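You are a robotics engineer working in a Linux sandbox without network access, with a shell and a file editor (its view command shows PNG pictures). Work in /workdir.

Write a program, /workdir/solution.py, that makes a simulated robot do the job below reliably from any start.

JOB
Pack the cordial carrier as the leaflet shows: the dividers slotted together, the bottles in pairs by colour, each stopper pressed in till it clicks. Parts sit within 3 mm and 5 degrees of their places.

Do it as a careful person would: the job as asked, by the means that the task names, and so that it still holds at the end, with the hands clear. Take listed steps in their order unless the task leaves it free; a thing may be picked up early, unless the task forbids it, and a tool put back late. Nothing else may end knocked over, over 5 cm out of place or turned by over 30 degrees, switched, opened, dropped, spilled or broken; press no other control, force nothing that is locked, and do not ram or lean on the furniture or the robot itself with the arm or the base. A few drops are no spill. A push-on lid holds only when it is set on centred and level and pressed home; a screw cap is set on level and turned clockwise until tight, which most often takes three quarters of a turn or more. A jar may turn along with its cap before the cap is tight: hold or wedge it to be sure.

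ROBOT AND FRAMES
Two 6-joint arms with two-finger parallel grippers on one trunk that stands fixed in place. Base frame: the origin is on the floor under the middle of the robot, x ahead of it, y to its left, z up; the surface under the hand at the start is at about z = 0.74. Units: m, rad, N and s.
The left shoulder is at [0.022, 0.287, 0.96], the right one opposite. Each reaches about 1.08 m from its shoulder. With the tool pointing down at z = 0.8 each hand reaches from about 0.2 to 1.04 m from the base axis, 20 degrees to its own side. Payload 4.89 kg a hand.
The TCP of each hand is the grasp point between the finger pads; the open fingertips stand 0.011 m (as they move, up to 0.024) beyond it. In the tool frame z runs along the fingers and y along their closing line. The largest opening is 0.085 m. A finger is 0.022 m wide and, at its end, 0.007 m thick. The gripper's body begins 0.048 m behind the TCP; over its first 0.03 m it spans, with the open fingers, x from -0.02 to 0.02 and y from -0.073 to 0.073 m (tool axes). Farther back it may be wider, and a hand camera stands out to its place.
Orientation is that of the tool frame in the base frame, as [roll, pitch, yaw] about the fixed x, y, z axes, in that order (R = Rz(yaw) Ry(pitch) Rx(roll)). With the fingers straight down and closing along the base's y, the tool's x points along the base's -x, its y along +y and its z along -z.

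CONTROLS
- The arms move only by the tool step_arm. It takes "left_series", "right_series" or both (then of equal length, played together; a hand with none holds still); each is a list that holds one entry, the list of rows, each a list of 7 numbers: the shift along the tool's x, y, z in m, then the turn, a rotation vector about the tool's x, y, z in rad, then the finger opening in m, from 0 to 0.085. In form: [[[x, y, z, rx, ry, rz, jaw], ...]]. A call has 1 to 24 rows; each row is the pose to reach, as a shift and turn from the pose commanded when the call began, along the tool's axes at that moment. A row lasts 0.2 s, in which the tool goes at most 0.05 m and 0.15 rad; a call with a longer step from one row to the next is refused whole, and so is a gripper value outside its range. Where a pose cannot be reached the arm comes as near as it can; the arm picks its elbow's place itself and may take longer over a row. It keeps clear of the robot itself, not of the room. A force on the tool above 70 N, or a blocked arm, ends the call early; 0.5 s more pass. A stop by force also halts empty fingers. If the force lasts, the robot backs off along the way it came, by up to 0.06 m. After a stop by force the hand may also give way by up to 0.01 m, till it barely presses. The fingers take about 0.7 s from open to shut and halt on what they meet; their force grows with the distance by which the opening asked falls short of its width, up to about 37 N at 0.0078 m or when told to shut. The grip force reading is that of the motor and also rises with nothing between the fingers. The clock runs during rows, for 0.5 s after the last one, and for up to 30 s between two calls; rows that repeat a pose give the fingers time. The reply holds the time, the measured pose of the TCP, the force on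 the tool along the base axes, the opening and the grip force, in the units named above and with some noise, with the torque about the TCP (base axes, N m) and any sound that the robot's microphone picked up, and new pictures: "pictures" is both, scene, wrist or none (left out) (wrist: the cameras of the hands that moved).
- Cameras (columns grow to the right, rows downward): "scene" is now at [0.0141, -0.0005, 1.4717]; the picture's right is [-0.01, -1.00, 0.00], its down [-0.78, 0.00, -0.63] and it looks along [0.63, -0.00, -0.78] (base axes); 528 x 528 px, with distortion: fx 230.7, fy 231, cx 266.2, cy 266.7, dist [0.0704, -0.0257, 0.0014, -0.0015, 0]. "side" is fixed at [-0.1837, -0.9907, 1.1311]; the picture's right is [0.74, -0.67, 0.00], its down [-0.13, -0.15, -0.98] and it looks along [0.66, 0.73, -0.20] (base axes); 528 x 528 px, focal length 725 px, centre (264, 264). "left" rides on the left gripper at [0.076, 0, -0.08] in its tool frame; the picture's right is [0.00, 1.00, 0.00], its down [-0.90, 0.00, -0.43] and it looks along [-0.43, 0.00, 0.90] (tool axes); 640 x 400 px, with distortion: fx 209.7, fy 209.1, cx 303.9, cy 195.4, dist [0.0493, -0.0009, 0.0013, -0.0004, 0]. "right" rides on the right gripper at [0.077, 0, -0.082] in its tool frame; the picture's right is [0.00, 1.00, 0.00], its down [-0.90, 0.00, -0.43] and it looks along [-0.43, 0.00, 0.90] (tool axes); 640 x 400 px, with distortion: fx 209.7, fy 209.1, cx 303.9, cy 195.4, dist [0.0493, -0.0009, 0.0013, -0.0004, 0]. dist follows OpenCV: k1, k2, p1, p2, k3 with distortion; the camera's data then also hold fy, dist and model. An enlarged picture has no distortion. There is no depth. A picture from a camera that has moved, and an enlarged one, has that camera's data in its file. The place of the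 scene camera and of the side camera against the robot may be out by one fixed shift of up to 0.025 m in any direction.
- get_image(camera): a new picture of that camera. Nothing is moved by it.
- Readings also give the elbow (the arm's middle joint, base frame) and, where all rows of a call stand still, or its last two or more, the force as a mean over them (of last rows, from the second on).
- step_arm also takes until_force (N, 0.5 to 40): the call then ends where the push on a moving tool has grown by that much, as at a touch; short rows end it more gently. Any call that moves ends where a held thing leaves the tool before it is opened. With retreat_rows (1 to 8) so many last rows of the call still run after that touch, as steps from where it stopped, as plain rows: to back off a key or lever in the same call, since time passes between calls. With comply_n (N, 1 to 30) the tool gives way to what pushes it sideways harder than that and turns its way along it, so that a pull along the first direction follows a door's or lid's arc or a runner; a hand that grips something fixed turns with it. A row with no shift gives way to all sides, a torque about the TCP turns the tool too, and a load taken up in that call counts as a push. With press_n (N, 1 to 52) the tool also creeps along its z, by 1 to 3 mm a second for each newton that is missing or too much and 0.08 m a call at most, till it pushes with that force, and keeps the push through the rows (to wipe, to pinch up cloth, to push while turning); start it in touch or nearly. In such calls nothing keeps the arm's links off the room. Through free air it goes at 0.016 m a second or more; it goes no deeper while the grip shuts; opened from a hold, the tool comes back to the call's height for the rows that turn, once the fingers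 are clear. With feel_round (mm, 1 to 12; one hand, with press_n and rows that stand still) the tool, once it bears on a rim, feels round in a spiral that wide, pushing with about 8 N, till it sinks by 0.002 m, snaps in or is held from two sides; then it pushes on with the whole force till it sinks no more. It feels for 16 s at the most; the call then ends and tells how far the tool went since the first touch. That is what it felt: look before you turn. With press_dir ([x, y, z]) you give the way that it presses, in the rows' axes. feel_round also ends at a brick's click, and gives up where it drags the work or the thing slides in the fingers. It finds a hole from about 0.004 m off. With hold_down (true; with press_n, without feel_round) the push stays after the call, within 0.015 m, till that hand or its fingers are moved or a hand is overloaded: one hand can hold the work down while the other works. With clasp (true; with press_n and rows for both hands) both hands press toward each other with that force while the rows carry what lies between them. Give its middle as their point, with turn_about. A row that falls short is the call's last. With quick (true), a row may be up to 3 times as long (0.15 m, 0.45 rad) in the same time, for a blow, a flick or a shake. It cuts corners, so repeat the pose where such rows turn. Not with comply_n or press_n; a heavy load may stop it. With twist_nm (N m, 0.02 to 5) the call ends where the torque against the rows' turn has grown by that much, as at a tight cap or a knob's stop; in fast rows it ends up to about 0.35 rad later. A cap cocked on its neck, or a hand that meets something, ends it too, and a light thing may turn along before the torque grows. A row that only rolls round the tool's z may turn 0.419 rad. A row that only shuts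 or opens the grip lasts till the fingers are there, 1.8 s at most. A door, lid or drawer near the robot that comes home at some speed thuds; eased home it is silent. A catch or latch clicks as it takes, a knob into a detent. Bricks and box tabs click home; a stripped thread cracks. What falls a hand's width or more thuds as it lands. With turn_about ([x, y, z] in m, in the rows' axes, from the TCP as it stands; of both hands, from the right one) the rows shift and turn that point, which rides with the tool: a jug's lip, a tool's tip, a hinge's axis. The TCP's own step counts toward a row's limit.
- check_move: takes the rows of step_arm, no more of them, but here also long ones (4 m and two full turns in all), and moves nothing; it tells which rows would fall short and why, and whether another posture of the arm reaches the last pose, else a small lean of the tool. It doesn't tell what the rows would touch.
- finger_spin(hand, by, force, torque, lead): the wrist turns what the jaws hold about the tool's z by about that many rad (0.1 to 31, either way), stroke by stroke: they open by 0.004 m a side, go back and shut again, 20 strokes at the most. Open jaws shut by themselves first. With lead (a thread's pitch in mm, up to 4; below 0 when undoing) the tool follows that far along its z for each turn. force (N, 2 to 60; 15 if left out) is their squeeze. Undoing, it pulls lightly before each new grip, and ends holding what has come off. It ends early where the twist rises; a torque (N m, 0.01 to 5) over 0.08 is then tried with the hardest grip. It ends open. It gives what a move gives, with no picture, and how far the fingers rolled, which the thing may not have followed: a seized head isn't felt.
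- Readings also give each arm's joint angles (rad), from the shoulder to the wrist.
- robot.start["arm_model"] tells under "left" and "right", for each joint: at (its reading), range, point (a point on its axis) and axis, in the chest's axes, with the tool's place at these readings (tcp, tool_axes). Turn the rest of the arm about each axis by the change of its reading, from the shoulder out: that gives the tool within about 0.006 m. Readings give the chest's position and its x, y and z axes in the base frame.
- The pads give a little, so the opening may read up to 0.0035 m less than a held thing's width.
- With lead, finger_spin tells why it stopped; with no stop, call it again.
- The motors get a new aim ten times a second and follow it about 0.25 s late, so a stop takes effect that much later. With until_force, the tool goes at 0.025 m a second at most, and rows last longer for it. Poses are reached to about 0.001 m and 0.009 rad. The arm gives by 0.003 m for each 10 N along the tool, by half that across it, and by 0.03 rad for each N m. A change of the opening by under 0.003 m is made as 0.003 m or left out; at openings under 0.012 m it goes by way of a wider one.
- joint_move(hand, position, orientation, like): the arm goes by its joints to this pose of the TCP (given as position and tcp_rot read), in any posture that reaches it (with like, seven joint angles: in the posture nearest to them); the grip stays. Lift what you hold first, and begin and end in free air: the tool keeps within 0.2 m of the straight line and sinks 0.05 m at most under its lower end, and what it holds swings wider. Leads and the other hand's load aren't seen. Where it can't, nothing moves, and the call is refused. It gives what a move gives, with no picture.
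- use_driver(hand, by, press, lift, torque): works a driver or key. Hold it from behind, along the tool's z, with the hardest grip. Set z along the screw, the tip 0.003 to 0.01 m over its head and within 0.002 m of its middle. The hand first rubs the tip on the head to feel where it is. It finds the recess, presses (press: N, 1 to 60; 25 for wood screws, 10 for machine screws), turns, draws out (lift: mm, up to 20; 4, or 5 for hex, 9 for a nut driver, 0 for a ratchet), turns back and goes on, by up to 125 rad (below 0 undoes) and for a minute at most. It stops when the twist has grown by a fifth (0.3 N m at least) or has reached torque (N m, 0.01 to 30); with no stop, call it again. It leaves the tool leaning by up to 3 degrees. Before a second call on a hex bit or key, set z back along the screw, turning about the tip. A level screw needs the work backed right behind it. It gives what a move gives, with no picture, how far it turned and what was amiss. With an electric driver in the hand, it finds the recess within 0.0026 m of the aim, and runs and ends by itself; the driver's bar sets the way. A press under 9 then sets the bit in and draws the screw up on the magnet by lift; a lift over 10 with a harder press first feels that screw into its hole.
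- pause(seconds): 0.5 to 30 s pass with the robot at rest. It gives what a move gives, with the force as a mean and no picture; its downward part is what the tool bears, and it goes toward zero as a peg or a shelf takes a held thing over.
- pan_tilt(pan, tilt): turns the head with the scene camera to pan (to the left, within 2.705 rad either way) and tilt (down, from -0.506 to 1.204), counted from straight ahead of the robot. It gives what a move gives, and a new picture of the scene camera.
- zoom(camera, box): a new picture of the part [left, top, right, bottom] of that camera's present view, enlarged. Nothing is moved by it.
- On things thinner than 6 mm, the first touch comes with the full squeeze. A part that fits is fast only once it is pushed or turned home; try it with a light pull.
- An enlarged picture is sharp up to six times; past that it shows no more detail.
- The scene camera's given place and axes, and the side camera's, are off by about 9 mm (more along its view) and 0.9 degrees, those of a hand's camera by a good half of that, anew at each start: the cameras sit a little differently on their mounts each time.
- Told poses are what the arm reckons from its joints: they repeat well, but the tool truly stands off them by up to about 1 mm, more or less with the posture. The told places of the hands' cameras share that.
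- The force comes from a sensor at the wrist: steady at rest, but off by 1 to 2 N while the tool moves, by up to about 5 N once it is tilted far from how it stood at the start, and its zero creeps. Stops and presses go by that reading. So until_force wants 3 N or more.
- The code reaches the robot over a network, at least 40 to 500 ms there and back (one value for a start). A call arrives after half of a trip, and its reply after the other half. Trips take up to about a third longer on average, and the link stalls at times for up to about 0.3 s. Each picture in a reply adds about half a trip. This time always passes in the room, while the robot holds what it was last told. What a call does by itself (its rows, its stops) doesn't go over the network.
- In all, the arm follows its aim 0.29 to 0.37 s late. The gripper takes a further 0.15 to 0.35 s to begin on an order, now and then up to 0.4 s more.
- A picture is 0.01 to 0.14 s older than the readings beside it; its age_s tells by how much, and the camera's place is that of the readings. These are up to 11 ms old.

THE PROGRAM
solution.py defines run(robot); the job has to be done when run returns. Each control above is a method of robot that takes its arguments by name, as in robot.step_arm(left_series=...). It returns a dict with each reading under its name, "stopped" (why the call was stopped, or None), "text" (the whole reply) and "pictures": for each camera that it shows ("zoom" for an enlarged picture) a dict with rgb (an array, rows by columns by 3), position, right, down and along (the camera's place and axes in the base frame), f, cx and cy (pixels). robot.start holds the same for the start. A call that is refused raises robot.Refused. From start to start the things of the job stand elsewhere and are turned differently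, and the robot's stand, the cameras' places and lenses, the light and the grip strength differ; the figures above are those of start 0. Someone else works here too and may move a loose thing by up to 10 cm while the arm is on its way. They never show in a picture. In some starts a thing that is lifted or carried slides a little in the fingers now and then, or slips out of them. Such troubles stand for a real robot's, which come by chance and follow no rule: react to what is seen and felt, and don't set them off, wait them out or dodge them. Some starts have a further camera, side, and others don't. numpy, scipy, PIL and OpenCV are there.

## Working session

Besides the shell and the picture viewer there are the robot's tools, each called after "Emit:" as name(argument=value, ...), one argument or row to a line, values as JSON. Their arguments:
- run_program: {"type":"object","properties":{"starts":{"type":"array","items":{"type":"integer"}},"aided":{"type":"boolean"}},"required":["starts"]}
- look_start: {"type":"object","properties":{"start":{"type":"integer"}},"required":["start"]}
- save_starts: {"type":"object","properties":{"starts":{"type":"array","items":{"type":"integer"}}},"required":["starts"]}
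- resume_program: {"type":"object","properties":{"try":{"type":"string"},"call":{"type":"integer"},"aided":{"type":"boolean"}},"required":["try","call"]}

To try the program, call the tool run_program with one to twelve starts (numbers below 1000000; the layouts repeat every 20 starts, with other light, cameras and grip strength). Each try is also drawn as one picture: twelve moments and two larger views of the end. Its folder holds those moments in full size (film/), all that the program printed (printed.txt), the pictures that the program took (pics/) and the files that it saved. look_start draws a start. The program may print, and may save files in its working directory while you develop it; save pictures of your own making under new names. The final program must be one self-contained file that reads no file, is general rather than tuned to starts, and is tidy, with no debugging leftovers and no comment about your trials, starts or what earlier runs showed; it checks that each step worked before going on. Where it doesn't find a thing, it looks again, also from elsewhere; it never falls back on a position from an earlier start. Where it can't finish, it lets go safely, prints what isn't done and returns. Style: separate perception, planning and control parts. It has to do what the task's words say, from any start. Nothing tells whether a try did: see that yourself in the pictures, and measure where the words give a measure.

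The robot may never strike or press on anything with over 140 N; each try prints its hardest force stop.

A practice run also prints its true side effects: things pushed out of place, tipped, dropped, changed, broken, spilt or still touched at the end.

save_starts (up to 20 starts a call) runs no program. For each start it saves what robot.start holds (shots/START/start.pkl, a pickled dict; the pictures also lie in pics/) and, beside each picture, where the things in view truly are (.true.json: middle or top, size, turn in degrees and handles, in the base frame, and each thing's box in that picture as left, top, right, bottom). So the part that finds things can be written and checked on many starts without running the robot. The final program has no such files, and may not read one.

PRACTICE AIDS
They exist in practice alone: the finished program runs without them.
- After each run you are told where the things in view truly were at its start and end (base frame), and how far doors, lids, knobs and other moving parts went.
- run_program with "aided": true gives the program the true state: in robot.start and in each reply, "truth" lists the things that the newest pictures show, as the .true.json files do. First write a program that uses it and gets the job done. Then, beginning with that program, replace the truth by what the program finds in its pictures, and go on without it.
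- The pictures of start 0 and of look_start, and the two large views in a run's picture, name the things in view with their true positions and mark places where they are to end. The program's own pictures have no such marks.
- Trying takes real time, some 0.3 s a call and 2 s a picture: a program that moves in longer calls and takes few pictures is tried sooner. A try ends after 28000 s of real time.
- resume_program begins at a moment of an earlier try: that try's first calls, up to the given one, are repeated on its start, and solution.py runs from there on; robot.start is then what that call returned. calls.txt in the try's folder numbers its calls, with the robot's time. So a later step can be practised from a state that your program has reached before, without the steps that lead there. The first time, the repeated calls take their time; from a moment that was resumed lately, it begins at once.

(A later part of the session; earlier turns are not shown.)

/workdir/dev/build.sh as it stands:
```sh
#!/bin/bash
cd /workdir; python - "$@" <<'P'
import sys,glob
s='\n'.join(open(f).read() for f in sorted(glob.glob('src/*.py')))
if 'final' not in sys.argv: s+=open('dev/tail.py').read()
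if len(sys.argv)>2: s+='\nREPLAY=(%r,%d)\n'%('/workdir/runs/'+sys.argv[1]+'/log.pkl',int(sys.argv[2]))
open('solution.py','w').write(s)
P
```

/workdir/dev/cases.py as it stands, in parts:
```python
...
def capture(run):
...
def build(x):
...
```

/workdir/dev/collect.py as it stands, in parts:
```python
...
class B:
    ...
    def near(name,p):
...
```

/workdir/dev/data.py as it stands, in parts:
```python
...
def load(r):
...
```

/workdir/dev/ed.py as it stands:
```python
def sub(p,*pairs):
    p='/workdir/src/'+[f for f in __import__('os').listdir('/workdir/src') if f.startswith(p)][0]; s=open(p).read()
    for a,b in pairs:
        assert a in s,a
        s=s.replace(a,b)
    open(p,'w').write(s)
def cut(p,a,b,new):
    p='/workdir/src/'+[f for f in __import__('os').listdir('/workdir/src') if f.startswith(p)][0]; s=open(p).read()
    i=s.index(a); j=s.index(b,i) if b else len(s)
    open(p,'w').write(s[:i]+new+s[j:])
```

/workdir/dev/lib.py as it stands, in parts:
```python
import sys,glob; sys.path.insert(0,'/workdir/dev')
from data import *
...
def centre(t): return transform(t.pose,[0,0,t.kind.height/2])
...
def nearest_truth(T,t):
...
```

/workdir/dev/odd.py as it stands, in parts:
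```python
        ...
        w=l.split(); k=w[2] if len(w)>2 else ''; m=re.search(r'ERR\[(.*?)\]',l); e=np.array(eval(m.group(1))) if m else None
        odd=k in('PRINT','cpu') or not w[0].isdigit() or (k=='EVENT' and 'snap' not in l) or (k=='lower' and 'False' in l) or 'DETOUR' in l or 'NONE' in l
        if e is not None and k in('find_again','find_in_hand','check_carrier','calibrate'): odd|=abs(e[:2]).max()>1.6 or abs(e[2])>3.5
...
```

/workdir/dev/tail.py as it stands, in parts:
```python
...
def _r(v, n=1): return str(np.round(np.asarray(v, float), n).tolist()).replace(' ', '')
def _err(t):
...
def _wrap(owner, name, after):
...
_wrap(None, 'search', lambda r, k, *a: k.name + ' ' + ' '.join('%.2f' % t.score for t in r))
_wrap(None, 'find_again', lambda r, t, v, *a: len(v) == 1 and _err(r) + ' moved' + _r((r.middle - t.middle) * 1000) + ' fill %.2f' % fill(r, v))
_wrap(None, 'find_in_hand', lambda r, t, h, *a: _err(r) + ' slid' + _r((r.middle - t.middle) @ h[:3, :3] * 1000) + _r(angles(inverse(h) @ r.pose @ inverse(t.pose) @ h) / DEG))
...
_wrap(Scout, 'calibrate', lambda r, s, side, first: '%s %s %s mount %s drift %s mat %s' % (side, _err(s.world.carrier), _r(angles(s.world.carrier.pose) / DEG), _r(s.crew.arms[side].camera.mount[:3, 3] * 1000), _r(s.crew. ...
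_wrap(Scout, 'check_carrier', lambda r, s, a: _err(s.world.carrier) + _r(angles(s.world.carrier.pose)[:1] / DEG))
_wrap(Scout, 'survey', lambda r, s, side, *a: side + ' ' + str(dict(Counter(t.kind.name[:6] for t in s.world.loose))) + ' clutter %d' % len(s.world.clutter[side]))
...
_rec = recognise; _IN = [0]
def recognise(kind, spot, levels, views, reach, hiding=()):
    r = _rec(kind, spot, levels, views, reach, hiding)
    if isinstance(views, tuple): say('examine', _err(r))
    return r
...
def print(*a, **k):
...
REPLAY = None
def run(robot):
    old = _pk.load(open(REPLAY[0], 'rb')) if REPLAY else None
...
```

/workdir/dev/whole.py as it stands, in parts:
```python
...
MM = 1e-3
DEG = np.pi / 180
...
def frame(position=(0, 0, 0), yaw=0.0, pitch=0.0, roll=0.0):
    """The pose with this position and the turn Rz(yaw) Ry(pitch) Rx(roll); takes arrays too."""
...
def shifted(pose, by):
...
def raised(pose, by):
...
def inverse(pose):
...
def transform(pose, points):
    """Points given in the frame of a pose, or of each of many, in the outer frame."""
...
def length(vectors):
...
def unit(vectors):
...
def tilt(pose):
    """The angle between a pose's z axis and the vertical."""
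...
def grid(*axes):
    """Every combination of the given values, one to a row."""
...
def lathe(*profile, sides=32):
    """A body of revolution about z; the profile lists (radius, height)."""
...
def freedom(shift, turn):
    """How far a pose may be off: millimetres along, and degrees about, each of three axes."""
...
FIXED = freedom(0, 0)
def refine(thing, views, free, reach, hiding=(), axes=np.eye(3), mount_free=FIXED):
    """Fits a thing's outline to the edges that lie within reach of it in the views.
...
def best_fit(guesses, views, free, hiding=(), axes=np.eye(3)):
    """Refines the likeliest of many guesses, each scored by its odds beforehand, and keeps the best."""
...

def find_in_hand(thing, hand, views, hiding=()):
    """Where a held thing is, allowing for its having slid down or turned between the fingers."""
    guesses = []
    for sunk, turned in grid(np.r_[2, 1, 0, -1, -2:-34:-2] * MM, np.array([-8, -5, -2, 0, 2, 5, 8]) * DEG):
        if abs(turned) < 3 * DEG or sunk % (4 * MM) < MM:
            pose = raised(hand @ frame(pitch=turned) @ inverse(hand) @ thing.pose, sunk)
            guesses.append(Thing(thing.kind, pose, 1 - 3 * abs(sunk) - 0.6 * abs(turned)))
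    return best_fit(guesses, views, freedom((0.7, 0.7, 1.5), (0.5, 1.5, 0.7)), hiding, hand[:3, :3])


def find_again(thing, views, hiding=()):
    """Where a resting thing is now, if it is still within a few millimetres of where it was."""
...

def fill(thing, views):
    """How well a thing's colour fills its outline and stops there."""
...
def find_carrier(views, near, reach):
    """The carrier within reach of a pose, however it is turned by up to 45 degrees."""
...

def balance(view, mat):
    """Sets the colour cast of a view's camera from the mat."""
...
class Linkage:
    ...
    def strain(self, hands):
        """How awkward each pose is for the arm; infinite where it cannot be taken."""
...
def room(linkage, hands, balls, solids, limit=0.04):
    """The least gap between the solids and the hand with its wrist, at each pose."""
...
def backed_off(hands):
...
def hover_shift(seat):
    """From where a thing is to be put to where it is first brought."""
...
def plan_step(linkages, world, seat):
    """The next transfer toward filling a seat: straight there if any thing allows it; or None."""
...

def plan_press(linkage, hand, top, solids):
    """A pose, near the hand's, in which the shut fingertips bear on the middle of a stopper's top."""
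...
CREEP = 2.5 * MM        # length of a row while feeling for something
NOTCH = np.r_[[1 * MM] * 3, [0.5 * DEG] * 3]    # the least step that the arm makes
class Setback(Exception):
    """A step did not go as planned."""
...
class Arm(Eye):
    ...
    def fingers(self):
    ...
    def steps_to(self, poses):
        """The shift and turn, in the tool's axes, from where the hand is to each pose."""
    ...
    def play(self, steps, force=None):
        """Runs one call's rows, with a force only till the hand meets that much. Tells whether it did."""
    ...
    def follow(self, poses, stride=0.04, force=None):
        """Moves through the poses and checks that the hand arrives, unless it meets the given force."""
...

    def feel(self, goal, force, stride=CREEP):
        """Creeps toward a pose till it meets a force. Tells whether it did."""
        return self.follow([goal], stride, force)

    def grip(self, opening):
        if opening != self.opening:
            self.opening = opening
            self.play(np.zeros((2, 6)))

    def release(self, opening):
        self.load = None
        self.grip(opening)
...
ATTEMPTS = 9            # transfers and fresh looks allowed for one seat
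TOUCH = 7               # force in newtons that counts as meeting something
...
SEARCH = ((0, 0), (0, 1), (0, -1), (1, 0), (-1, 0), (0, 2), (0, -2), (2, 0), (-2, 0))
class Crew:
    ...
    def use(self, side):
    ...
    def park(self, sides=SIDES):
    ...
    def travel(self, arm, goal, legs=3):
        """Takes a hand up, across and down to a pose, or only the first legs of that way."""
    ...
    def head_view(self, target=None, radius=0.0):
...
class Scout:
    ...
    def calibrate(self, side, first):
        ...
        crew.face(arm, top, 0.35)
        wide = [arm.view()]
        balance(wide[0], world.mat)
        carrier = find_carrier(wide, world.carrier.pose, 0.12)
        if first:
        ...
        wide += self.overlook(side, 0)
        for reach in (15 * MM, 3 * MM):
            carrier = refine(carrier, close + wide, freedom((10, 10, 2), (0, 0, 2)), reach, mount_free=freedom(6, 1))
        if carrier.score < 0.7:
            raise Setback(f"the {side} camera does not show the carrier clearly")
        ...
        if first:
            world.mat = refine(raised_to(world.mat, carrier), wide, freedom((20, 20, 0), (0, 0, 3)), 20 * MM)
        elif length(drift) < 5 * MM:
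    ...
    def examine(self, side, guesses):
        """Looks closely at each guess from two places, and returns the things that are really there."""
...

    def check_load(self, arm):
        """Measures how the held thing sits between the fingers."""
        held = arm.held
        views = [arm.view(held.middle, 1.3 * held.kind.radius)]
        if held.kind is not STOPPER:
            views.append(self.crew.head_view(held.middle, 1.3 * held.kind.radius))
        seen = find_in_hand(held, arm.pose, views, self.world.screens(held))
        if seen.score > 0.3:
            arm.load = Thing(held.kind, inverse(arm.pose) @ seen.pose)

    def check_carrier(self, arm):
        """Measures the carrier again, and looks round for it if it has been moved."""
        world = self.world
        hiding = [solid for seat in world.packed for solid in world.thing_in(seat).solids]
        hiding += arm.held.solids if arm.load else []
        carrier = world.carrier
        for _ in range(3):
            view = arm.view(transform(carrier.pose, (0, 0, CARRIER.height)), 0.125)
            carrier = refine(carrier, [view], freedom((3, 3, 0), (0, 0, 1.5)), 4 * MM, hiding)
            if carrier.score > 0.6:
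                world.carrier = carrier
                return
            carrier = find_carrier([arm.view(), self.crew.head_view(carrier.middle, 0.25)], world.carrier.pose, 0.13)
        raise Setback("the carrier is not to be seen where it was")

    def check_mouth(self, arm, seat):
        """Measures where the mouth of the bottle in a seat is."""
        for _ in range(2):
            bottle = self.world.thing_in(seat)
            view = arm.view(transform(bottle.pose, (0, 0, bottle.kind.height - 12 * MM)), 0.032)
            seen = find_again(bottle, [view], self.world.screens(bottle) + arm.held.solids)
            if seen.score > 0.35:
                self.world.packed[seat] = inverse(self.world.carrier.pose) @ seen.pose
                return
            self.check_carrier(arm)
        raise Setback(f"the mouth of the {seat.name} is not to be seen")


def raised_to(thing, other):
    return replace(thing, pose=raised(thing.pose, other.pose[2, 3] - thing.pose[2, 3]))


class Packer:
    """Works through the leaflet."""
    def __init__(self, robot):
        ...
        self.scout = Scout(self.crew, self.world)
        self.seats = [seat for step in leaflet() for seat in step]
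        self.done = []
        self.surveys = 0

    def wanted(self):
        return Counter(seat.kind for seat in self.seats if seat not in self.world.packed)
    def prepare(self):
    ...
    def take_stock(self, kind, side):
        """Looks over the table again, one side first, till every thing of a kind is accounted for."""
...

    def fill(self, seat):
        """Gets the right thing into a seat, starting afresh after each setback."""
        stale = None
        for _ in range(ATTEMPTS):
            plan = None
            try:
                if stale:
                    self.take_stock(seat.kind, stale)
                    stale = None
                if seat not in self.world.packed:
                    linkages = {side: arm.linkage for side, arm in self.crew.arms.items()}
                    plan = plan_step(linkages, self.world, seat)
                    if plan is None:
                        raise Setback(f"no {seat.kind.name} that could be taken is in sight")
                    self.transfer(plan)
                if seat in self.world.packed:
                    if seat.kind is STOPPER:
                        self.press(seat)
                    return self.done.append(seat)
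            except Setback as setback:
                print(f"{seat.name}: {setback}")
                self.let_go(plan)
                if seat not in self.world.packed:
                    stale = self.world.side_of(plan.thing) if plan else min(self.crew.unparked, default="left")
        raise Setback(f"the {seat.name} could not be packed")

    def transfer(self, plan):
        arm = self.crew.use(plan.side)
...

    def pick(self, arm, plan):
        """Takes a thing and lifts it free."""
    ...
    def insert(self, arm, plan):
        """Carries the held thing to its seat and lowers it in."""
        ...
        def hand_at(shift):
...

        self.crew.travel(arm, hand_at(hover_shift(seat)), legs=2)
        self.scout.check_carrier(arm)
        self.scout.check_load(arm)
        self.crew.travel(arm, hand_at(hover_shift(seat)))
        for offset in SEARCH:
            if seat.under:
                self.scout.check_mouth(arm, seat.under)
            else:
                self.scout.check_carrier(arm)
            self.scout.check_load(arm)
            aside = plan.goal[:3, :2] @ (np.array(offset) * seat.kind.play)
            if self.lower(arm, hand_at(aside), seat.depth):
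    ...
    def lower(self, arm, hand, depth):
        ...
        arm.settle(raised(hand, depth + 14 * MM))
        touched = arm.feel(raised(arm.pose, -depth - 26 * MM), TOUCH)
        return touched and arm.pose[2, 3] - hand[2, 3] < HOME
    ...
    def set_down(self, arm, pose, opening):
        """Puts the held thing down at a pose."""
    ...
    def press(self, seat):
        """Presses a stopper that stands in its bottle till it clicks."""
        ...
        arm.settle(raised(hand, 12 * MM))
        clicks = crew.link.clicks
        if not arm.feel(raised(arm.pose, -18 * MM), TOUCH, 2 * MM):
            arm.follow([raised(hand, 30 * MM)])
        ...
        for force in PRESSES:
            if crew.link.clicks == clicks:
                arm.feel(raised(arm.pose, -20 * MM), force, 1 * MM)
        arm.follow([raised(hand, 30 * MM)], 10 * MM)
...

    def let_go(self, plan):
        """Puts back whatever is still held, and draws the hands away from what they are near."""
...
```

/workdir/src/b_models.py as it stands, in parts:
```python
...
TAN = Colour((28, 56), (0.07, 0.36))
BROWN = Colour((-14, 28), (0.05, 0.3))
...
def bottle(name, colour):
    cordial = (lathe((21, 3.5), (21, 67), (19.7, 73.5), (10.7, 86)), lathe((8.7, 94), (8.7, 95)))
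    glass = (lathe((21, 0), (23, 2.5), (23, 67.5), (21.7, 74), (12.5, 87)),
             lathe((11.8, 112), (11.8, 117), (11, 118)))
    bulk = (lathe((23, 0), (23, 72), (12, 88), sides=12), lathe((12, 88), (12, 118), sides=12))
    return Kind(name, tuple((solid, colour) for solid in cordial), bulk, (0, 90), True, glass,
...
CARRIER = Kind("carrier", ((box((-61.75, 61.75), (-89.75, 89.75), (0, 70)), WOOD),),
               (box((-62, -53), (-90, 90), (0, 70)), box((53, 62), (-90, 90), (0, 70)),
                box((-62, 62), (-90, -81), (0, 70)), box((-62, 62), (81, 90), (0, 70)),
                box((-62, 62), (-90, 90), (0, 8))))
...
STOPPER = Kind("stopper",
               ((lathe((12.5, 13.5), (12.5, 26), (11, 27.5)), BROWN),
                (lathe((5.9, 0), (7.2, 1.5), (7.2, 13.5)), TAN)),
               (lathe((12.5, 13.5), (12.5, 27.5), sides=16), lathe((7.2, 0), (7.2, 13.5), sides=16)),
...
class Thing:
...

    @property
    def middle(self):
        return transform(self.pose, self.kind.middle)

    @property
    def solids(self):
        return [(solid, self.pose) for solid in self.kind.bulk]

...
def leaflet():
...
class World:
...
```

```bash
cd /workdir && cat > /tmp/e2.py <<'P'
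import sys; sys.path.insert(0,'/workdir/dev')
from ed import *
sub('b',('''(lathe((21, 3.5), (21, 67), (19.7, 73.5), (10.7, 86)), lathe((8.7, 94), (8.7, 95)))''','''(lathe((21, 3.5), (21, 65.8), (19.7, 72.3), (10.7, 84.8)), lathe((8.8, 93.5), (8.8, 94.5)))'''),
('''    glass = (lathe((21, 0), (23, 2.5), (23, 67.5), (21.7, 74), (12.5, 87)),
             lathe((11.8, 112), (11.8, 117), (11, 118)))
''','''    glass = (lathe((21, 0), (23, 2.5), (23, 66.3), (21.7, 72.8), (12.5, 85.8)), lathe((12, 113.2), (12, 118)))
'''),
('''               ((lathe((12.5, 13.5), (12.5, 26), (11, 27.5)), BROWN),
                (lathe((5.9, 0), (7.2, 1.5), (7.2, 13.5)), TAN)),''','''               ((lathe((12.4, 14.1), (12.4, 26), (10.8, 27.5)), BROWN),
                (lathe((5.9, 0), (7.1, 1.9), (7.1, 14.1)), TAN)),'''),
('''    @property
    def solids(self):
        return [(solid, self.pose) for solid in self.kind.bulk]
''','''    @property
    def solids(self):
        return [(solid, self.pose) for solid in self.kind.bulk]

    def at_height(self, height):
        return replace(self, pose=raised(self.pose, height - self.pose[2, 3]))
'''))
cut('c','def find_in_hand','def find_again','''def find_in_hand(thing, hand, views, hiding=()):
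    """Where a held thing is, allowing for its having slid down or turned between the fingers."""
    guesses = []
    for sunk, turned in grid(np.r_[4, 2, 1, 0, -1, -2:-34:-2], (0, *(s * a for a in (2, 5, 8, 12, 16) for s in (-1, 1)))):
        if abs(turned) < 3 or sunk % 4 == 0:
            pose = raised(hand @ frame(pitch=turned * DEG) @ inverse(hand) @ thing.pose, sunk * MM)
            guesses.append(Thing(thing.kind, pose, 1 - 0.003 * abs(sunk) - 0.01 * abs(turned)))
    return best_fit(guesses, views, freedom((0.7, 0.7, 1.5), (0.5, 1.5, 0.7)), hiding, hand[:3, :3])


''')
sub('c',('''def balance(view, mat):''','''def seat_camera(carrier, views, hand, width, close_up):
    """Fits a hand's camera to its mount: its place by the finger pads, its aim by the carrier."""
    free = freedom((10, 10, 2), (0, 0, 2))
    for reach in (15 * MM, 3 * MM):
        carrier = refine(carrier, views, free, reach, mount_free=freedom(6, 1))
    pads, backs = finger_pads(width)
    for _ in range(4):
        refine(Thing(pads, hand), [close_up], FIXED, 3 * MM, [(back, hand) for back in backs],
               mount_free=freedom(3, 0))
        carrier = refine(carrier, views, free, 2 * MM, mount_free=freedom(0, 0.5))
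    return carrier


def balance(view, mat):'''))
sub('d',('''def plan_press(''','''def plan_showing(linkage, hand, balls, solids):
    """A pose, straight over or at this one, in which a held board shows its face to the head."""
    rises, yaws = grid((0, 0.02, 0.04), np.arange(-90, 91, 15) * DEG).T
    hands = shifted(frame(yaw=yaws) @ shifted(hand, -hand[:3, 3]), hand[:3, 3] + np.outer(rises, (0, 0, 1)))
    facing = abs(hands[:, :2, 1] @ unit(hand[:2, 3]))
    costs = linkage.strain(hands) / 2 + 8 * np.maximum(0.85 - facing, 0) + abs(yaws) / 2 + 20 * rises
    costs[room(linkage, hands, balls, solids) < 15 * MM] = np.inf
    return hands[costs.argmin()] if np.isfinite(costs.min()) else hand


def plan_press('''))
cut('e','    def feel(','    def grip(','''    def feel(self, goal, force, stride=CREEP):
        """Creeps toward a pose till it meets a force or is held up. Tells whether it met anything."""
        if self.follow([goal], stride, force):
            return True
        lag = self.steps_to([goal])
        if (abs(lag) < 3 * NOTCH).all():
            return False
        self.play(-np.r_[lag, lag])     # takes the motors' aim back to where the hand was held up
        return True

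''')
sub('f',('''        wide = [arm.view()]
''','''        wide = [arm.view()]
        pads = arm.pose, arm.width, arm.look((), transform(arm.pose, (0, 0, 5 * MM)), 0.04)
'''),
('''        for reach in (15 * MM, 3 * MM):
            carrier = refine(carrier, close + wide, freedom((10, 10, 2), (0, 0, 2)), reach, mount_free=freedom(6, 1))
''','''        carrier = seat_camera(carrier, close + wide, *pads)
'''),
("refine(raised_to(world.mat, carrier), wide,","refine(world.mat.at_height(carrier.pose[2, 3]), wide,"),
('''def raised_to(thing, other):
    return replace(thing, pose=raised(thing.pose, other.pose[2, 3] - thing.pose[2, 3]))


''',''))
cut('f','    def check_load(','class Packer','''    def check_load(self, arm):
        """Measures how the held thing sits between the fingers; a short divider is turned to the head for that."""
        if arm.load.kind is SHORT:
            self.crew.travel(arm, plan_showing(arm.linkage, arm.pose, arm.balls, self.world.solids()))
        held = arm.held
        views = [arm.view(held.middle, 1.3 * held.kind.radius)]
        if held.kind is not STOPPER:
            views.append(self.crew.head_view(held.middle, 1.3 * held.kind.radius))
        seen = find_in_hand(held, arm.pose, views, self.world.screens(held))
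        if seen.score > 0.3:
            arm.load = Thing(held.kind, inverse(arm.pose) @ seen.pose)

    def check_carrier(self, arm):
        """Measures the carrier again, and looks round for it if it has been moved. Tells whether it is seen."""
        world, carrier = self.world, self.world.carrier
        hiding = [solid for seat in world.packed for solid in world.thing_in(seat).solids]
        hiding += arm.held.solids if arm.load else []
        for lost in (False, True):
            if lost:
                carrier = find_carrier([arm.view(), self.crew.head_view(carrier.middle, 0.25)], carrier.pose, 0.13)
            for look in (arm.view, self.crew.head_view):
                view = look(transform(carrier.pose, (0, 0, CARRIER.height)), 0.125)
                seen = refine(carrier, [view], freedom((3, 3, 0), (0, 0, 1.5)), 4 * MM, hiding)
                if seen.score > 0.6:
                    world.carrier = seen
                    return True
        return False

    def check_seat(self, arm, seat):
        """Measures where a seat is: by the carrier, or for a stopper by the mouth of its bottle."""
        if not (self.check_mouth(arm, seat.under) if seat.under else False):
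            if not self.check_carrier(arm) or (seat.under and not self.check_mouth(arm, seat.under)):
                raise Setback("its place is not to be seen")

    def check_mouth(self, arm, seat):
        """Measures where the mouth of the bottle in a seat is. Tells whether it is seen."""
        bottle = self.world.thing_in(seat)
        view = arm.view(transform(bottle.pose, (0, 0, bottle.kind.height - 12 * MM)), 0.032)
        seen = find_again(bottle, [view], self.world.screens(bottle) + arm.held.solids)
        if seen.score > 0.35:
            self.world.packed[seat] = inverse(self.world.carrier.pose) @ seen.pose
        return seen.score > 0.35


''')
sub('f',('''        self.done = []
        self.surveys = 0
''','''        self.surveys = 0
        self.plan = None        # the transfer under way
'''))
cut('f','    def fill(','    def transfer(','''    def fill(self, seat):
        """Gets the right thing into a seat, starting afresh after each setback. Tells whether it did."""
        clicks, upset = self.crew.link.clicks, False
        for _ in range(ATTEMPTS):
            try:
                if upset:
                    self.recover(seat)
                    upset = False
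                if seat not in self.world.packed:
                    self.transfer(seat)
                if seat in self.world.packed:
                    if seat.kind is STOPPER and self.crew.link.clicks == clicks:
                        self.press(seat)
                    return True
            except Setback as setback:
                print(f"{seat.name}: {setback}")
                upset = True
        return False

    def recover(self, seat):
        side = self.world.side_of(self.plan.thing) if self.plan else min(self.crew.unparked, default="left")
        self.let_go()
        if seat not in self.world.packed:
            self.take_stock(seat.kind, side)

''')
cut('f','    def transfer(','    def pick(','''    def transfer(self, seat):
        """Brings a thing to a seat, or one step nearer to it."""
        linkages = {side: arm.linkage for side, arm in self.crew.arms.items()}
        plan = self.plan = plan_step(linkages, self.world, seat)
        if plan is None:
            raise Setback(f"no {seat.kind.name} that could be taken is in sight")
        arm = self.crew.use(plan.side)
        self.pick(arm, plan)
        if plan.seat:
            self.insert(arm, plan)
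        else:
            self.set_down(arm, plan.goal, plan.opening)
            self.world.loose += self.scout.examine(plan.side, [Thing(plan.thing.kind, plan.goal)])

''')
cut('f','        self.crew.travel(arm, hand_at(hover_shift(seat)), legs=2)','            aside = ','''        self.crew.travel(arm, hand_at(hover_shift(seat)), legs=2)
        self.scout.check_carrier(arm)
        if seat.kind is not SHORT:
            self.scout.check_load(arm)
            self.crew.travel(arm, hand_at(hover_shift(seat)))
        for offset in SEARCH:
            self.scout.check_load(arm)
            if seat.kind is SHORT:
                self.crew.travel(arm, hand_at(hover_shift(seat)))
            self.scout.check_seat(arm, seat)
''')
sub('f',("-depth - 26 * MM), TOUCH)","-depth - 30 * MM), TOUCH)"),
("arm.feel(raised(arm.pose, -20 * MM), force, 1 * MM)","arm.feel(raised(arm.pose, -32 * MM), force, 1.5 * MM)"))
cut('f','    def let_go(','def run(','''    def let_go(self):
        """Puts back whatever is still held, and draws the hands away from what they are near."""
        for side in self.crew.unparked:
            arm = self.crew.arms[side]
            if arm.load:
                self.set_down(arm, self.plan.start, self.plan.opening)
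            elif room(arm.linkage, arm.pose[None], arm.balls, self.world.solids())[0] < 0.03:
                arm.follow([backed_off(arm.pose)], 10 * MM)

    def pack(self):
        undone = list(self.seats)
        try:
            self.prepare()
            for step in self.steps:
                for seat in step:
                    if self.fill(seat):
                        undone.remove(seat)
                    else:
                        self.let_go()
                if any(seat in undone for seat in step):
                    break
        except Setback as setback:
            print(f"Giving up: {setback}")
        try:
            self.crew.park()
        except Setback as setback:
            print(f"The hands are not parked: {setback}")
        print("Not done: " + ", ".join(seat.name for seat in undone) if undone else "The carrier is packed.")


''')
sub('f',("        self.seats = [seat for step in leaflet() for seat in step]\n","        self.steps = leaflet()\n        self.seats = [seat for step in self.steps for seat in step]\n"))
P
python /tmp/e2.py && python - <<'P'
s=open('/workdir/dev/tail.py').read()
s=s.replace("_wrap(None, 'find_again', lambda r, t, v, *a: len(v) == 1 and","_wrap(None, 'find_again', lambda r, t, v, *a: not _IN[0] and")
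s=s.replace("    r = _rec(kind, spot, levels, views, reach, hiding)\n","    _IN[0] = 1; r = _rec(kind, spot, levels, views, reach, hiding); _IN[0] = 0\n")
s=s.replace("lambda r, s, a: _err(s.world.carrier) + _r(angles","lambda r, s, a: ('' if r else 'UNSEEN ') + _err(s.world.carrier) + _r(angles")
open('/workdir/dev/tail.py','w').write(s)
s=open('/workdir/dev/odd.py').read()
s=s.replace("or 'NONE' in l","or 'NONE' in l or 'UNSEEN' in l").replace(">1.6 or",">2.4 or")
open('/workdir/dev/odd.py','w').write(s)
P
dev/build.sh && python -c "import solution" && cat > /tmp/v13.py <<'P'
import sys; sys.path.insert(0,'/workdir/dev')
from lib import *
from cases import capture,build
import collections
R=collections.defaultdict(list)
for run in sys.argv[1:]:
  for c in capture(run):
    if c['f']=='find_in_hand' and c['args'][0][1]!='short divider':
        t,h,vs,hid=build(c['args']); t0=time.time(); r=find_in_hand(t,h,vs,hid); x=nearest_truth(c['truth'],r)
        if x is None: continue
        e=(centre(r)-x['centre'])*1000; R[r.kind.name].append(np.r_[e,r.score,time.time()-t0])
        if length(e)>4 or abs(tilt(r.pose)/DEG-x['tilt'])>3.5: print(run,c['n'],r.kind.name,e,round(r.score,2),int(tilt(r.pose)/DEG),x['tilt'])
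for k,v in R.items(): print(k,len(v),np.mean(v,0),np.std(v,0))
P
export OMP_NUM_THREADS=1; timeout 500 python /tmp/v13.py 010_start0 010_start4 010_start18 & timeout 500 python /tmp/v13.py 010_start2 010_start12 010_start9 010_start19; wait
```

```text
010_start4 469 stopper [-1.64 -0.45 -0.33] 0.6 3 9
010_start18 286 yellow bottle [ 1.82 -1.12 -3.61] 0.59 0 1
010_start18 365 purple bottle [ 1.69 -1.77 -4.54] 0.63 0 1
010_start18 559 stopper [ 0.21 -0.67 -2.87] 0.68 3 8
010_start18 563 stopper [ 0.9  -0.99 -2.68] 0.68 0 4
handle divider 6 [ 0.24 -1.24 -1.5   0.71  0.93] [0.33 0.85 0.42 0.01 0.07]
yellow bottle 14 [-0.18 -0.67 -1.65  0.7   1.39] [1.23 0.38 1.09 0.08 0.26]
red bottle 12 [ 0.56 -0.59 -2.02  0.71  1.51] [0.62 0.21 0.67 0.05 0.3 ]
purple bottle 14 [ 0.67 -0.84 -2.29  0.72  1.5 ] [0.75 0.6  1.14 0.05 0.41]
stopper 45 [ 0.59 -0.2  -1.72  0.73  0.49] [0.67 0.61 0.67 0.07 0.11]
handle divider 8 [ 0.14  0.68 -0.65  0.73  0.93] [0.55 1.14 0.75 0.01 0.07]
yellow bottle 18 [ 0.51  0.45 -0.57  0.72  1.38] [0.79 0.82 0.77 0.04 0.29]
red bottle 16 [ 0.71  0.64 -1.22  0.7   1.51] [0.98 0.78 0.77 0.03 0.31]
purple bottle 18 [ 0.73  0.6  -1.2   0.68  1.53] [0.78 0.77 0.74 0.06 0.38]
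stopper 38 [ 0.36  0.96 -0.27  0.68  0.46] [0.98 0.47 0.98 0.1  0.12]
```

```bash
cd /workdir && python - <<'P'
import sys; sys.path.insert(0,'/workdir/dev')
from ed import *
sub('f',('''        clicks, upset = self.crew.link.clicks, False
''','''        link, upset = self.crew.link, False
'''),('''                    self.transfer(seat)
                if seat in self.world.packed:
                    if seat.kind is STOPPER and self.crew.link.clicks == clicks:
''','''                    link.clicks = 0
                    self.transfer(seat)
                if seat in self.world.packed:
                    if seat.kind is STOPPER and not link.clicks:
'''),('''        clicks = crew.link.clicks
''',''),("            if crew.link.clicks == clicks:\n                arm.feel","            if not crew.link.clicks:\n                arm.feel"),("        if crew.link.clicks == clicks:\n","        if not crew.link.clicks:\n"))
P
dev/build.sh && python -c "import solution"; df -h /workdir | tail -1
```

```text
/dev/vda        252G  4.1G   78G   6% /
```

Emit:
run_program(
  starts=[2,5,9,19,1,3,8,13],
  aided=true,
)

```text
start 2: the program ran to its end; ended at 863 s after 510 calls; force stops 0; side effects: none; picture: runs/011_start2/film.png
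truly, at the start (base frame, m): short divider middle [0.69, -0.2, 0.782], turned 0.0 degrees; short divider middle [0.69, -0.26, 0.782], turned 0.0 degrees; handle divider middle [0.825, -0.28, 0.818], turned -90.0 degrees; elderflower gift bottle middle [0.671, 0.318, 0.81], turned -69.0 degrees; elderflower gift bottle middle [0.645, 0.134, 0.81], turned -99.0 degrees; rosehip gift bottle middle [0.66, 0.205, 0.81], turned -90.0 degrees; rosehip gift bottle middle [0.735, 0.215, 0.81], turned -47.0 degrees; sloe gift bottle middle [0.77, 0.29, 0.81], turned -90.0 degrees; sloe gift bottle middle [0.77, 0.12, 0.81], turned -90.0 degrees; cork stopper middle [0.563, -0.427, 0.754], turned -65.0 degrees; cork stopper middle [0.641, -0.305, 0.765], turned 149.0 degrees; cork stopper middle [0.696, -0.493, 0.754], turned 124.0 degrees; cork stopper middle [0.69, -0.341, 0.769], turned -90.0 degrees; cork stopper middle [0.797, -0.396, 0.763], turned 88.0 degrees; cork stopper middle [0.748, -0.341, 0.769], turned -90.0 degrees; bottle carrier middle [0.72, -0.045, 0.786], turned -90.0 degrees
truly, at the end (base frame, m): short divider middle [0.719, -0.015, 0.79], turned 0.0 degrees; short divider middle [0.719, -0.071, 0.79], turned 0.0 degrees; handle divider middle [0.719, -0.043, 0.826], turned -90.0 degrees; elderflower gift bottle middle [0.747, 0.013, 0.818], turned -86.0 degrees; elderflower gift bottle middle [0.69, 0.012, 0.818], turned -111.0 degrees; rosehip gift bottle middle [0.746, -0.042, 0.818], turned -107.0 degrees; rosehip gift bottle middle [0.691, -0.043, 0.818], turned -64.0 degrees; sloe gift bottle middle [0.691, -0.1, 0.818], turned -123.0 degrees; sloe gift bottle middle [0.747, -0.1, 0.818], turned -107.0 degrees; cork stopper middle [0.563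, -0.427, 0.754], turned -65.0 degrees; cork stopper middle [0.746, -0.042, 0.877], turned -122.0 degrees; cork stopper middle [0.696, -0.493, 0.754], turned 124.0 degrees; cork stopper middle [0.747, -0.1, 0.877], turned -80.0 degrees; cork stopper middle [0.817, 0.087, 0.764], turned 44.0 degrees; cork stopper middle [0.747, 0.013, 0.877], turned -61.0 degrees
stopper of the near yellow bottle: the stopper is no longer where it was
stopper of the near yellow bottle: the left hand fell short of its aim
stopper of the near yellow bottle: the left hand fell short of its aim
stopper of the near yellow bottle: the left hand fell short of its aim
stopper of the near yellow bottle: the left hand fell short of its aim
stopper of the near yellow bottle: the left hand fell short of its aim
stopper of the near yellow bottle: the left hand fell short of its aim
stopper of the near yellow bottle: the left hand fell short of its aim
Giving up: the left hand fell short of its aim
Not done: stopper of the near yellow bottle, stopper of the near red bottle, stopper of the near purple bottle

start 5: the program ran to its end; ended at 1153 s after 637 calls; force stops 0; side effects: none; picture: runs/011_start5/film.png
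truly, at the start (base frame, m): short divider middle [0.69, -0.15, 0.782], turned 0.0 degrees; short divider middle [0.69, -0.21, 0.782], turned 0.0 degrees; handle divider middle [0.825, -0.23, 0.818], turned -90.0 degrees; elderflower gift bottle middle [0.66, 0.34, 0.81], turned -90.0 degrees; elderflower gift bottle middle [0.637, 0.166, 0.81], turned -113.0 degrees; rosehip gift bottle middle [0.66, 0.255, 0.81], turned -90.0 degrees; rosehip gift bottle middle [0.806, 0.238, 0.81], turned 38.0 degrees; sloe gift bottle middle [0.8, 0.343, 0.81], turned -90.0 degrees; sloe gift bottle middle [0.77, 0.17, 0.81], turned -90.0 degrees; cork stopper middle [0.56, -0.38, 0.754], turned 48.0 degrees; cork stopper middle [0.577, -0.296, 0.751], turned -112.0 degrees; cork stopper middle [0.694, -0.38, 0.765], turned 50.0 degrees; cork stopper middle [0.69, -0.291, 0.769], turned -90.0 degrees; cork stopper middle [0.702, -0.448, 0.751], turned 36.0 degrees; cork stopper middle [0.744, -0.244, 0.763], turned 4.0 degrees; bottle carrier middle [0.72, 0.005, 0.786], turned -90.0 degrees
truly, at the end (base frame, m): short divider middle [0.72, 0.03, 0.79], turned 0.0 degrees; short divider middle [0.721, -0.026, 0.79], turned 0.0 degrees; handle divider middle [0.721, 0.002, 0.826], turned -90.0 degrees; elderflower gift bottle middle [0.691, 0.06, 0.818], turned -119.0 degrees; elderflower gift bottle middle [0.749, 0.059, 0.818], turned -115.0 degrees; rosehip gift bottle middle [0.748, 0.003, 0.818], turned -109.0 degrees; rosehip gift bottle middle [0.692, 0.002, 0.818], turned 22.0 degrees; sloe gift bottle middle [0.693, -0.055, 0.818], turned -119.0 degrees; sloe gift bottle middle [0.75, -0.053, 0.818], turned -106.0 degrees; cork stopper middle [0.749, 0.059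, 0.877], turned 80.0 degrees; cork stopper middle [0.577, -0.296, 0.751], turned -112.0 degrees; cork stopper middle [0.748, 0.003, 0.877], turned 125.0 degrees; cork stopper middle [0.75, -0.053, 0.877], turned -72.0 degrees; cork stopper middle [0.691, 0.06, 0.877], turned 41.0 degrees; cork stopper middle [0.692, 0.002, 0.877], turned -66.0 degrees
stopper of the near purple bottle: no stopper that could be taken is in sight
stopper of the near purple bottle: no stopper that could be taken is in sight
stopper of the near purple bottle: no stopper that could be taken is in sight
stopper of the near purple bottle: no stopper that could be taken is in sight
stopper of the near purple bottle: no stopper that could be taken is in sight
stopper of the near purple bottle: no stopper that could be taken is in sight
stopper of the near purple bottle: no stopper that could be taken is in sight
stopper of the near purple bottle: no stopper that could be taken is in sight
stopper of the near purple bottle: no stopper that could be taken is in sight
Not done: stopper of the near purple bottle

start 9: the program ran to its end; ended at 967 s after 541 calls; force stops 0; side effects: gift stopper0 is still touched; picture: runs/011_start9/film.png
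truly, at the start (base frame, m): short divider middle [0.74, -0.1, 0.782], turned 0.0 degrees; short divider middle [0.74, -0.16, 0.782], turned 0.0 degrees; handle divider middle [0.875, -0.18, 0.818], turned -90.0 degrees; elderflower gift bottle middle [0.694, 0.391, 0.81], turned -130.0 degrees; elderflower gift bottle middle [0.71, 0.22, 0.81], turned -90.0 degrees; rosehip gift bottle middle [0.71, 0.305, 0.81], turned -90.0 degrees; rosehip gift bottle middle [0.86, 0.293, 0.81], turned 73.0 degrees; sloe gift bottle middle [0.79, 0.407, 0.81], turned -93.0 degrees; sloe gift bottle middle [0.834, 0.202, 0.81], turned -62.0 degrees; cork stopper middle [0.63, -0.288, 0.755], turned 77.0 degrees; cork stopper middle [0.629, -0.232, 0.754], turned -139.0 degrees; cork stopper middle [0.74, -0.299, 0.769], turned -90.0 degrees; cork stopper middle [0.74, -0.241, 0.769], turned -90.0 degrees; cork stopper middle [0.844, -0.334, 0.765], turned 121.0 degrees; cork stopper middle [0.798, -0.241, 0.769], turned -90.0 degrees; bottle carrier middle [0.77, 0.055, 0.786], turned -90.0 degrees
truly, at the end (base frame, m): short divider middle [0.77, 0.082, 0.79], turned 0.0 degrees; short divider middle [0.771, 0.026, 0.79], turned 0.0 degrees; handle divider middle [0.77, 0.055, 0.826], turned -90.0 degrees; elderflower gift bottle middle [0.798, 0.111, 0.818], turned -144.0 degrees; elderflower gift bottle middle [0.742, 0.11, 0.818], turned -103.0 degrees; rosehip gift bottle middle [0.797, 0.054, 0.818], turned -104.0 degrees; rosehip gift bottle middle [0.742, 0.054, 0.818], turned 63.0 degrees; sloe gift bottle middle [0.797, -0.001, 0.818], turned -122.0 degrees; sloe gift bottle middle [0.741, -0.001, 0.818], turned -79.0 degrees; cork stopper middle [0.63,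 -0.288, 0.776], turned 74.0 degrees; cork stopper middle [0.797, 0.054, 0.877], turned -137.0 degrees; cork stopper middle [0.742, 0.11, 0.877], turned -61.0 degrees; cork stopper middle [0.797, -0.001, 0.877], turned -73.0 degrees; cork stopper middle [0.798, 0.111, 0.877], turned 149.0 degrees; cork stopper middle [0.742, 0.054, 0.877], turned -76.0 degrees; cordial carrier board middle [0.79, 0.055, 0.755], turned -90.0 degrees
stopper of the near purple bottle: there is no clear way for the right hand
stopper of the near purple bottle: there is no clear way for the right hand
stopper of the near purple bottle: there is no clear way for the right hand
stopper of the near purple bottle: there is no clear way for the right hand
stopper of the near purple bottle: there is no clear way for the right hand
stopper of the near purple bottle: there is no clear way for the right hand
stopper of the near purple bottle: there is no clear way for the right hand
stopper of the near purple bottle: there is no clear way for the right hand
stopper of the near purple bottle: there is no clear way for the right hand
Giving up: there is no clear way for the right hand
The hands are not parked: there is no clear way for the right hand
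Not done: stopper of the near purple bottle

start 19: the program ran to its end; ended at 1190 s after 587 calls; force stops 0; side effects: none; picture: runs/011_start19/film.png
truly, at the start (base frame, m): short divider middle [0.79, -0.15, 0.782], turned 0.0 degrees; short divider middle [0.79, -0.21, 0.782], turned 0.0 degrees; handle divider middle [0.925, -0.23, 0.818], turned -90.0 degrees; elderflower gift bottle middle [0.775, 0.473, 0.763], turned -179.0 degrees; elderflower gift bottle middle [0.744, 0.192, 0.81], turned -4.0 degrees; rosehip gift bottle middle [0.76, 0.255, 0.81], turned -90.0 degrees; rosehip gift bottle middle [0.87, 0.255, 0.81], turned -90.0 degrees; sloe gift bottle middle [0.87, 0.34, 0.81], turned -90.0 degrees; sloe gift bottle middle [0.87, 0.17, 0.81], turned -90.0 degrees; cork stopper middle [0.699, -0.324, 0.765], turned 158.0 degrees; cork stopper middle [0.669, -0.249, 0.754], turned -30.0 degrees; cork stopper middle [0.799, -0.39, 0.765], turned 95.0 degrees; cork stopper middle [0.79, -0.291, 0.769], turned -90.0 degrees; cork stopper middle [0.848, -0.349, 0.769], turned -90.0 degrees; cork stopper middle [0.848, -0.291, 0.769], turned -90.0 degrees
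truly, at the end (base frame, m): short divider middle [0.821, 0.034, 0.79], turned 0.0 degrees; short divider middle [0.821, -0.022, 0.79], turned 0.0 degrees; handle divider middle [0.821, 0.006, 0.826], turned -90.0 degrees; elderflower gift bottle middle [0.792, 0.061, 0.818], turned 128.0 degrees; elderflower gift bottle middle [0.85, 0.062, 0.818], turned -3.0 degrees; rosehip gift bottle middle [0.849, 0.004, 0.818], turned -105.0 degrees; rosehip gift bottle middle [0.793, 0.005, 0.818], turned -104.0 degrees; sloe gift bottle middle [0.793, -0.051, 0.818], turned -118.0 degrees; sloe gift bottle middle [0.848, -0.049, 0.818], turned -102.0 degrees; cork stopper middle [0.848, -0.049, 0.877], turned 159.0 degrees; cork stopper middle [0.85, 0.062, 0.877], turned -2.0 degrees; cork stopper middle [0.849, 0.004, 0.877], turned 169.0 degrees; cork stopper middle [0.793, -0.051, 0.877], turned -76.0 degrees; cork stopper middle [0.793, 0.005, 0.877], turned -74.0 degrees; cork stopper middle [0.792, 0.061, 0.877], turned -75.0 degrees
The carrier is packed.

start 1: the program ran to its end; ended at 1215 s after 626 calls; force stops 0; side effects: none; picture: runs/011_start1/film.png
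truly, at the start (base frame, m): short divider middle [0.79, -0.2, 0.782], turned 0.0 degrees; short divider middle [0.79, -0.26, 0.782], turned 0.0 degrees; handle divider middle [0.925, -0.28, 0.818], turned -90.0 degrees; elderflower gift bottle middle [0.741, 0.351, 0.81], turned 94.0 degrees; elderflower gift bottle middle [0.76, 0.12, 0.81], turned -90.0 degrees; rosehip gift bottle middle [0.765, 0.188, 0.81], turned 162.0 degrees; rosehip gift bottle middle [0.892, 0.196, 0.81], turned -24.0 degrees; sloe gift bottle middle [0.85, 0.348, 0.81], turned -167.0 degrees; sloe gift bottle middle [0.87, 0.12, 0.81], turned -90.0 degrees; cork stopper middle [0.646, -0.417, 0.754], turned -41.0 degrees; cork stopper middle [0.676, -0.344, 0.754], turned 141.0 degrees; cork stopper middle [0.79, -0.399, 0.769], turned -90.0 degrees; cork stopper middle [0.79, -0.341, 0.769], turned -90.0 degrees; cork stopper middle [0.826, -0.438, 0.765], turned -174.0 degrees; cork stopper middle [0.898, -0.358, 0.763], turned -89.0 degrees
truly, at the end (base frame, m): short divider middle [0.823, -0.015, 0.79], turned 0.0 degrees; short divider middle [0.823, -0.071, 0.79], turned -1.0 degrees; handle divider middle [0.822, -0.044, 0.826], turned -91.0 degrees; elderflower gift bottle middle [0.795, 0.014, 0.818], turned 62.0 degrees; elderflower gift bottle middle [0.851, 0.012, 0.818], turned -92.0 degrees; rosehip gift bottle middle [0.794, -0.042, 0.818], turned 145.0 degrees; rosehip gift bottle middle [0.85, -0.042, 0.818], turned -36.0 degrees; sloe gift bottle middle [0.85, -0.099, 0.818], turned 162.0 degrees; sloe gift bottle middle [0.793, -0.099, 0.818], turned -114.0 degrees; cork stopper middle [0.851, 0.012, 0.877], turned -11.0 degrees; cork stopper middle [0.85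, -0.099, 0.877], turned 148.0 degrees; cork stopper middle [0.794, -0.042, 0.877], turned -62.0 degrees; cork stopper middle [0.795, 0.014, 0.877], turned -75.0 degrees; cork stopper middle [0.85, -0.042, 0.877], turned -101.0 degrees; cork stopper middle [0.793, -0.099, 0.877], turned -161.0 degrees
The carrier is packed.

start 3: the program ran to its end; ended at 1079 s after 626 calls; force stops 0; side effects: none; picture: runs/011_start3/film.png
truly, at the start (base frame, m): short divider middle [0.59, -0.1, 0.782], turned 0.0 degrees; short divider middle [0.59, -0.16, 0.782], turned 0.0 degrees; handle divider middle [0.725, -0.18, 0.818], turned -90.0 degrees; elderflower gift bottle middle [0.559, 0.438, 0.81], turned 22.0 degrees; elderflower gift bottle middle [0.553, 0.239, 0.81], turned -78.0 degrees; rosehip gift bottle middle [0.544, 0.321, 0.81], turned -179.0 degrees; rosehip gift bottle middle [0.654, 0.306, 0.81], turned 22.0 degrees; sloe gift bottle middle [0.67, 0.39, 0.81], turned -90.0 degrees; sloe gift bottle middle [0.67, 0.22, 0.81], turned -90.0 degrees; cork stopper middle [0.532, -0.328, 0.765], turned 18.0 degrees; cork stopper middle [0.45, -0.228, 0.754], turned 3.0 degrees; cork stopper middle [0.614, -0.388, 0.752], turned -55.0 degrees; cork stopper middle [0.58, -0.204, 0.765], turned 124.0 degrees; cork stopper middle [0.654, -0.335, 0.765], turned -5.0 degrees; cork stopper middle [0.66, -0.196, 0.765], turned 12.0 degrees; cordial carrier board middle [0.64, 0.055, 0.755], turned -90.0 degrees
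truly, at the end (base frame, m): short divider middle [0.622, 0.083, 0.79], turned 0.0 degrees; short divider middle [0.622, 0.028, 0.79], turned 0.0 degrees; handle divider middle [0.622, 0.055, 0.826], turned -90.0 degrees; elderflower gift bottle middle [0.649, 0.112, 0.818], turned -9.0 degrees; elderflower gift bottle middle [0.593, 0.113, 0.818], turned -93.0 degrees; rosehip gift bottle middle [0.593, 0.056, 0.818], turned 152.0 degrees; rosehip gift bottle middle [0.649, 0.056, 0.818], turned 9.0 degrees; sloe gift bottle middle [0.592, -0.002, 0.818], turned -119.0 degrees; sloe gift bottle middle [0.651, 0.001, 0.818], turned -109.0 degrees; cork stopper middle [0.593, 0.056, 0.877], turned 109.0 degrees; cork stopper middle [0.649, 0.112, 0.877], turned 19.0 degrees; cork stopper middle [0.592, -0.002, 0.877], turned 85.0 degrees; cork stopper middle [0.593, 0.113, 0.877], turned -176.0 degrees; cork stopper middle [0.651, 0.001, 0.877], turned 72.0 degrees; cork stopper middle [0.649, 0.056, 0.877], turned -18.0 degrees
left short divider: the short divider slipped out of the fingers
The carrier is packed.

start 8: the program ran to its end; ended at 1023 s after 567 calls; force stops 0; side effects: none; picture: runs/011_start8/film.png
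truly, at the start (base frame, m): short divider middle [0.59, -0.05, 0.782], turned 0.0 degrees; short divider middle [0.59, -0.11, 0.782], turned 0.0 degrees; handle divider middle [0.725, -0.13, 0.818], turned -90.0 degrees; elderflower gift bottle middle [0.572, 0.433, 0.81], turned 163.0 degrees; elderflower gift bottle middle [0.543, 0.293, 0.81], turned -6.0 degrees; rosehip gift bottle middle [0.56, 0.355, 0.81], turned -90.0 degrees; rosehip gift bottle middle [0.683, 0.37, 0.81], turned 2.0 degrees; sloe gift bottle middle [0.652, 0.473, 0.81], turned 75.0 degrees; sloe gift bottle middle [0.695, 0.261, 0.81], turned 151.0 degrees; cork stopper middle [0.473, -0.242, 0.754], turned 76.0 degrees; cork stopper middle [0.541, -0.143, 0.763], turned -180.0 degrees; cork stopper middle [0.59, -0.249, 0.769], turned -90.0 degrees; cork stopper middle [0.597, -0.147, 0.765], turned 83.0 degrees; cork stopper middle [0.653, -0.28, 0.765], turned -15.0 degrees; cork stopper middle [0.648, -0.191, 0.769], turned -90.0 degrees; bottle carrier middle [0.62, 0.105, 0.786], turned -90.0 degrees
truly, at the end (base frame, m): short divider middle [0.621, 0.132, 0.79], turned 1.0 degrees; short divider middle [0.622, 0.076, 0.79], turned 1.0 degrees; handle divider middle [0.622, 0.103, 0.826], turned -89.0 degrees; elderflower gift bottle middle [0.648, 0.161, 0.818], turned 139.0 degrees; elderflower gift bottle middle [0.591, 0.159, 0.818], turned -25.0 degrees; rosehip gift bottle middle [0.65, 0.103, 0.818], turned -110.0 degrees; rosehip gift bottle middle [0.593, 0.104, 0.818], turned -28.0 degrees; sloe gift bottle middle [0.593, 0.047, 0.818], turned 31.0 degrees; sloe gift bottle middle [0.65, 0.048, 0.818], turned 136.0 degrees; cork stopper middle [0.648, 0.161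, 0.877], turned 120.0 degrees; cork stopper middle [0.593, 0.047, 0.877], turned 119.0 degrees; cork stopper middle [0.593, 0.104, 0.877], turned -85.0 degrees; cork stopper middle [0.65, 0.103, 0.877], turned 25.0 degrees; cork stopper middle [0.65, 0.048, 0.877], turned 48.0 degrees; cork stopper middle [0.591, 0.159, 0.877], turned -73.0 degrees
The carrier is packed.

start 13: the program ran to its end; ended at 1071 s after 631 calls; force stops 0; side effects: none; picture: runs/011_start13/film.png
truly, at the start (base frame, m): short divider middle [0.64, -0.15, 0.782], turned 0.0 degrees; short divider middle [0.64, -0.21, 0.782], turned 0.0 degrees; handle divider middle [0.775, -0.23, 0.818], turned -90.0 degrees; elderflower gift bottle middle [0.585, 0.372, 0.81], turned 67.0 degrees; elderflower gift bottle middle [0.594, 0.168, 0.81], turned 132.0 degrees; rosehip gift bottle middle [0.6, 0.273, 0.81], turned 89.0 degrees; rosehip gift bottle middle [0.692, 0.235, 0.81], turned 18.0 degrees; sloe gift bottle middle [0.748, 0.354, 0.81], turned 119.0 degrees; sloe gift bottle middle [0.688, 0.134, 0.81], turned 11.0 degrees; cork stopper middle [0.522, -0.317, 0.754], turned -4.0 degrees; cork stopper middle [0.52, -0.269, 0.752], turned 87.0 degrees; cork stopper middle [0.64, -0.349, 0.769], turned -90.0 degrees; cork stopper middle [0.64, -0.291, 0.769], turned -90.0 degrees; cork stopper middle [0.709, -0.39, 0.765], turned -150.0 degrees; cork stopper middle [0.698, -0.291, 0.769], turned -90.0 degrees; bottle carrier middle [0.67, 0.005, 0.786], turned -90.0 degrees
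truly, at the end (base frame, m): short divider middle [0.666, 0.034, 0.79], turned -1.0 degrees; short divider middle [0.665, -0.022, 0.79], turned -1.0 degrees; handle divider middle [0.665, 0.006, 0.826], turned -91.0 degrees; elderflower gift bottle middle [0.693, 0.062, 0.818], turned 34.0 degrees; elderflower gift bottle middle [0.638, 0.062, 0.818], turned 117.0 degrees; rosehip gift bottle middle [0.637, 0.006, 0.818], turned 73.0 degrees; rosehip gift bottle middle [0.693, 0.007, 0.818], turned 2.0 degrees; sloe gift bottle middle [0.636, -0.05, 0.818], turned 88.0 degrees; sloe gift bottle middle [0.69, -0.052, 0.818], turned -8.0 degrees; cork stopper middle [0.693, 0.062, 0.877], turned -3.0 degrees; cork stopper middle [0.636, -0.05, 0.877], turned -45.0 degrees; cork stopper middle [0.637, 0.006, 0.877], turned -60.0 degrees; cork stopper middle [0.638, 0.062, 0.877], turned -58.0 degrees; cork stopper middle [0.693, 0.007, 0.877], turned -95.0 degrees; cork stopper middle [0.69, -0.052, 0.877], turned -76.0 degrees
The carrier is packed.
```

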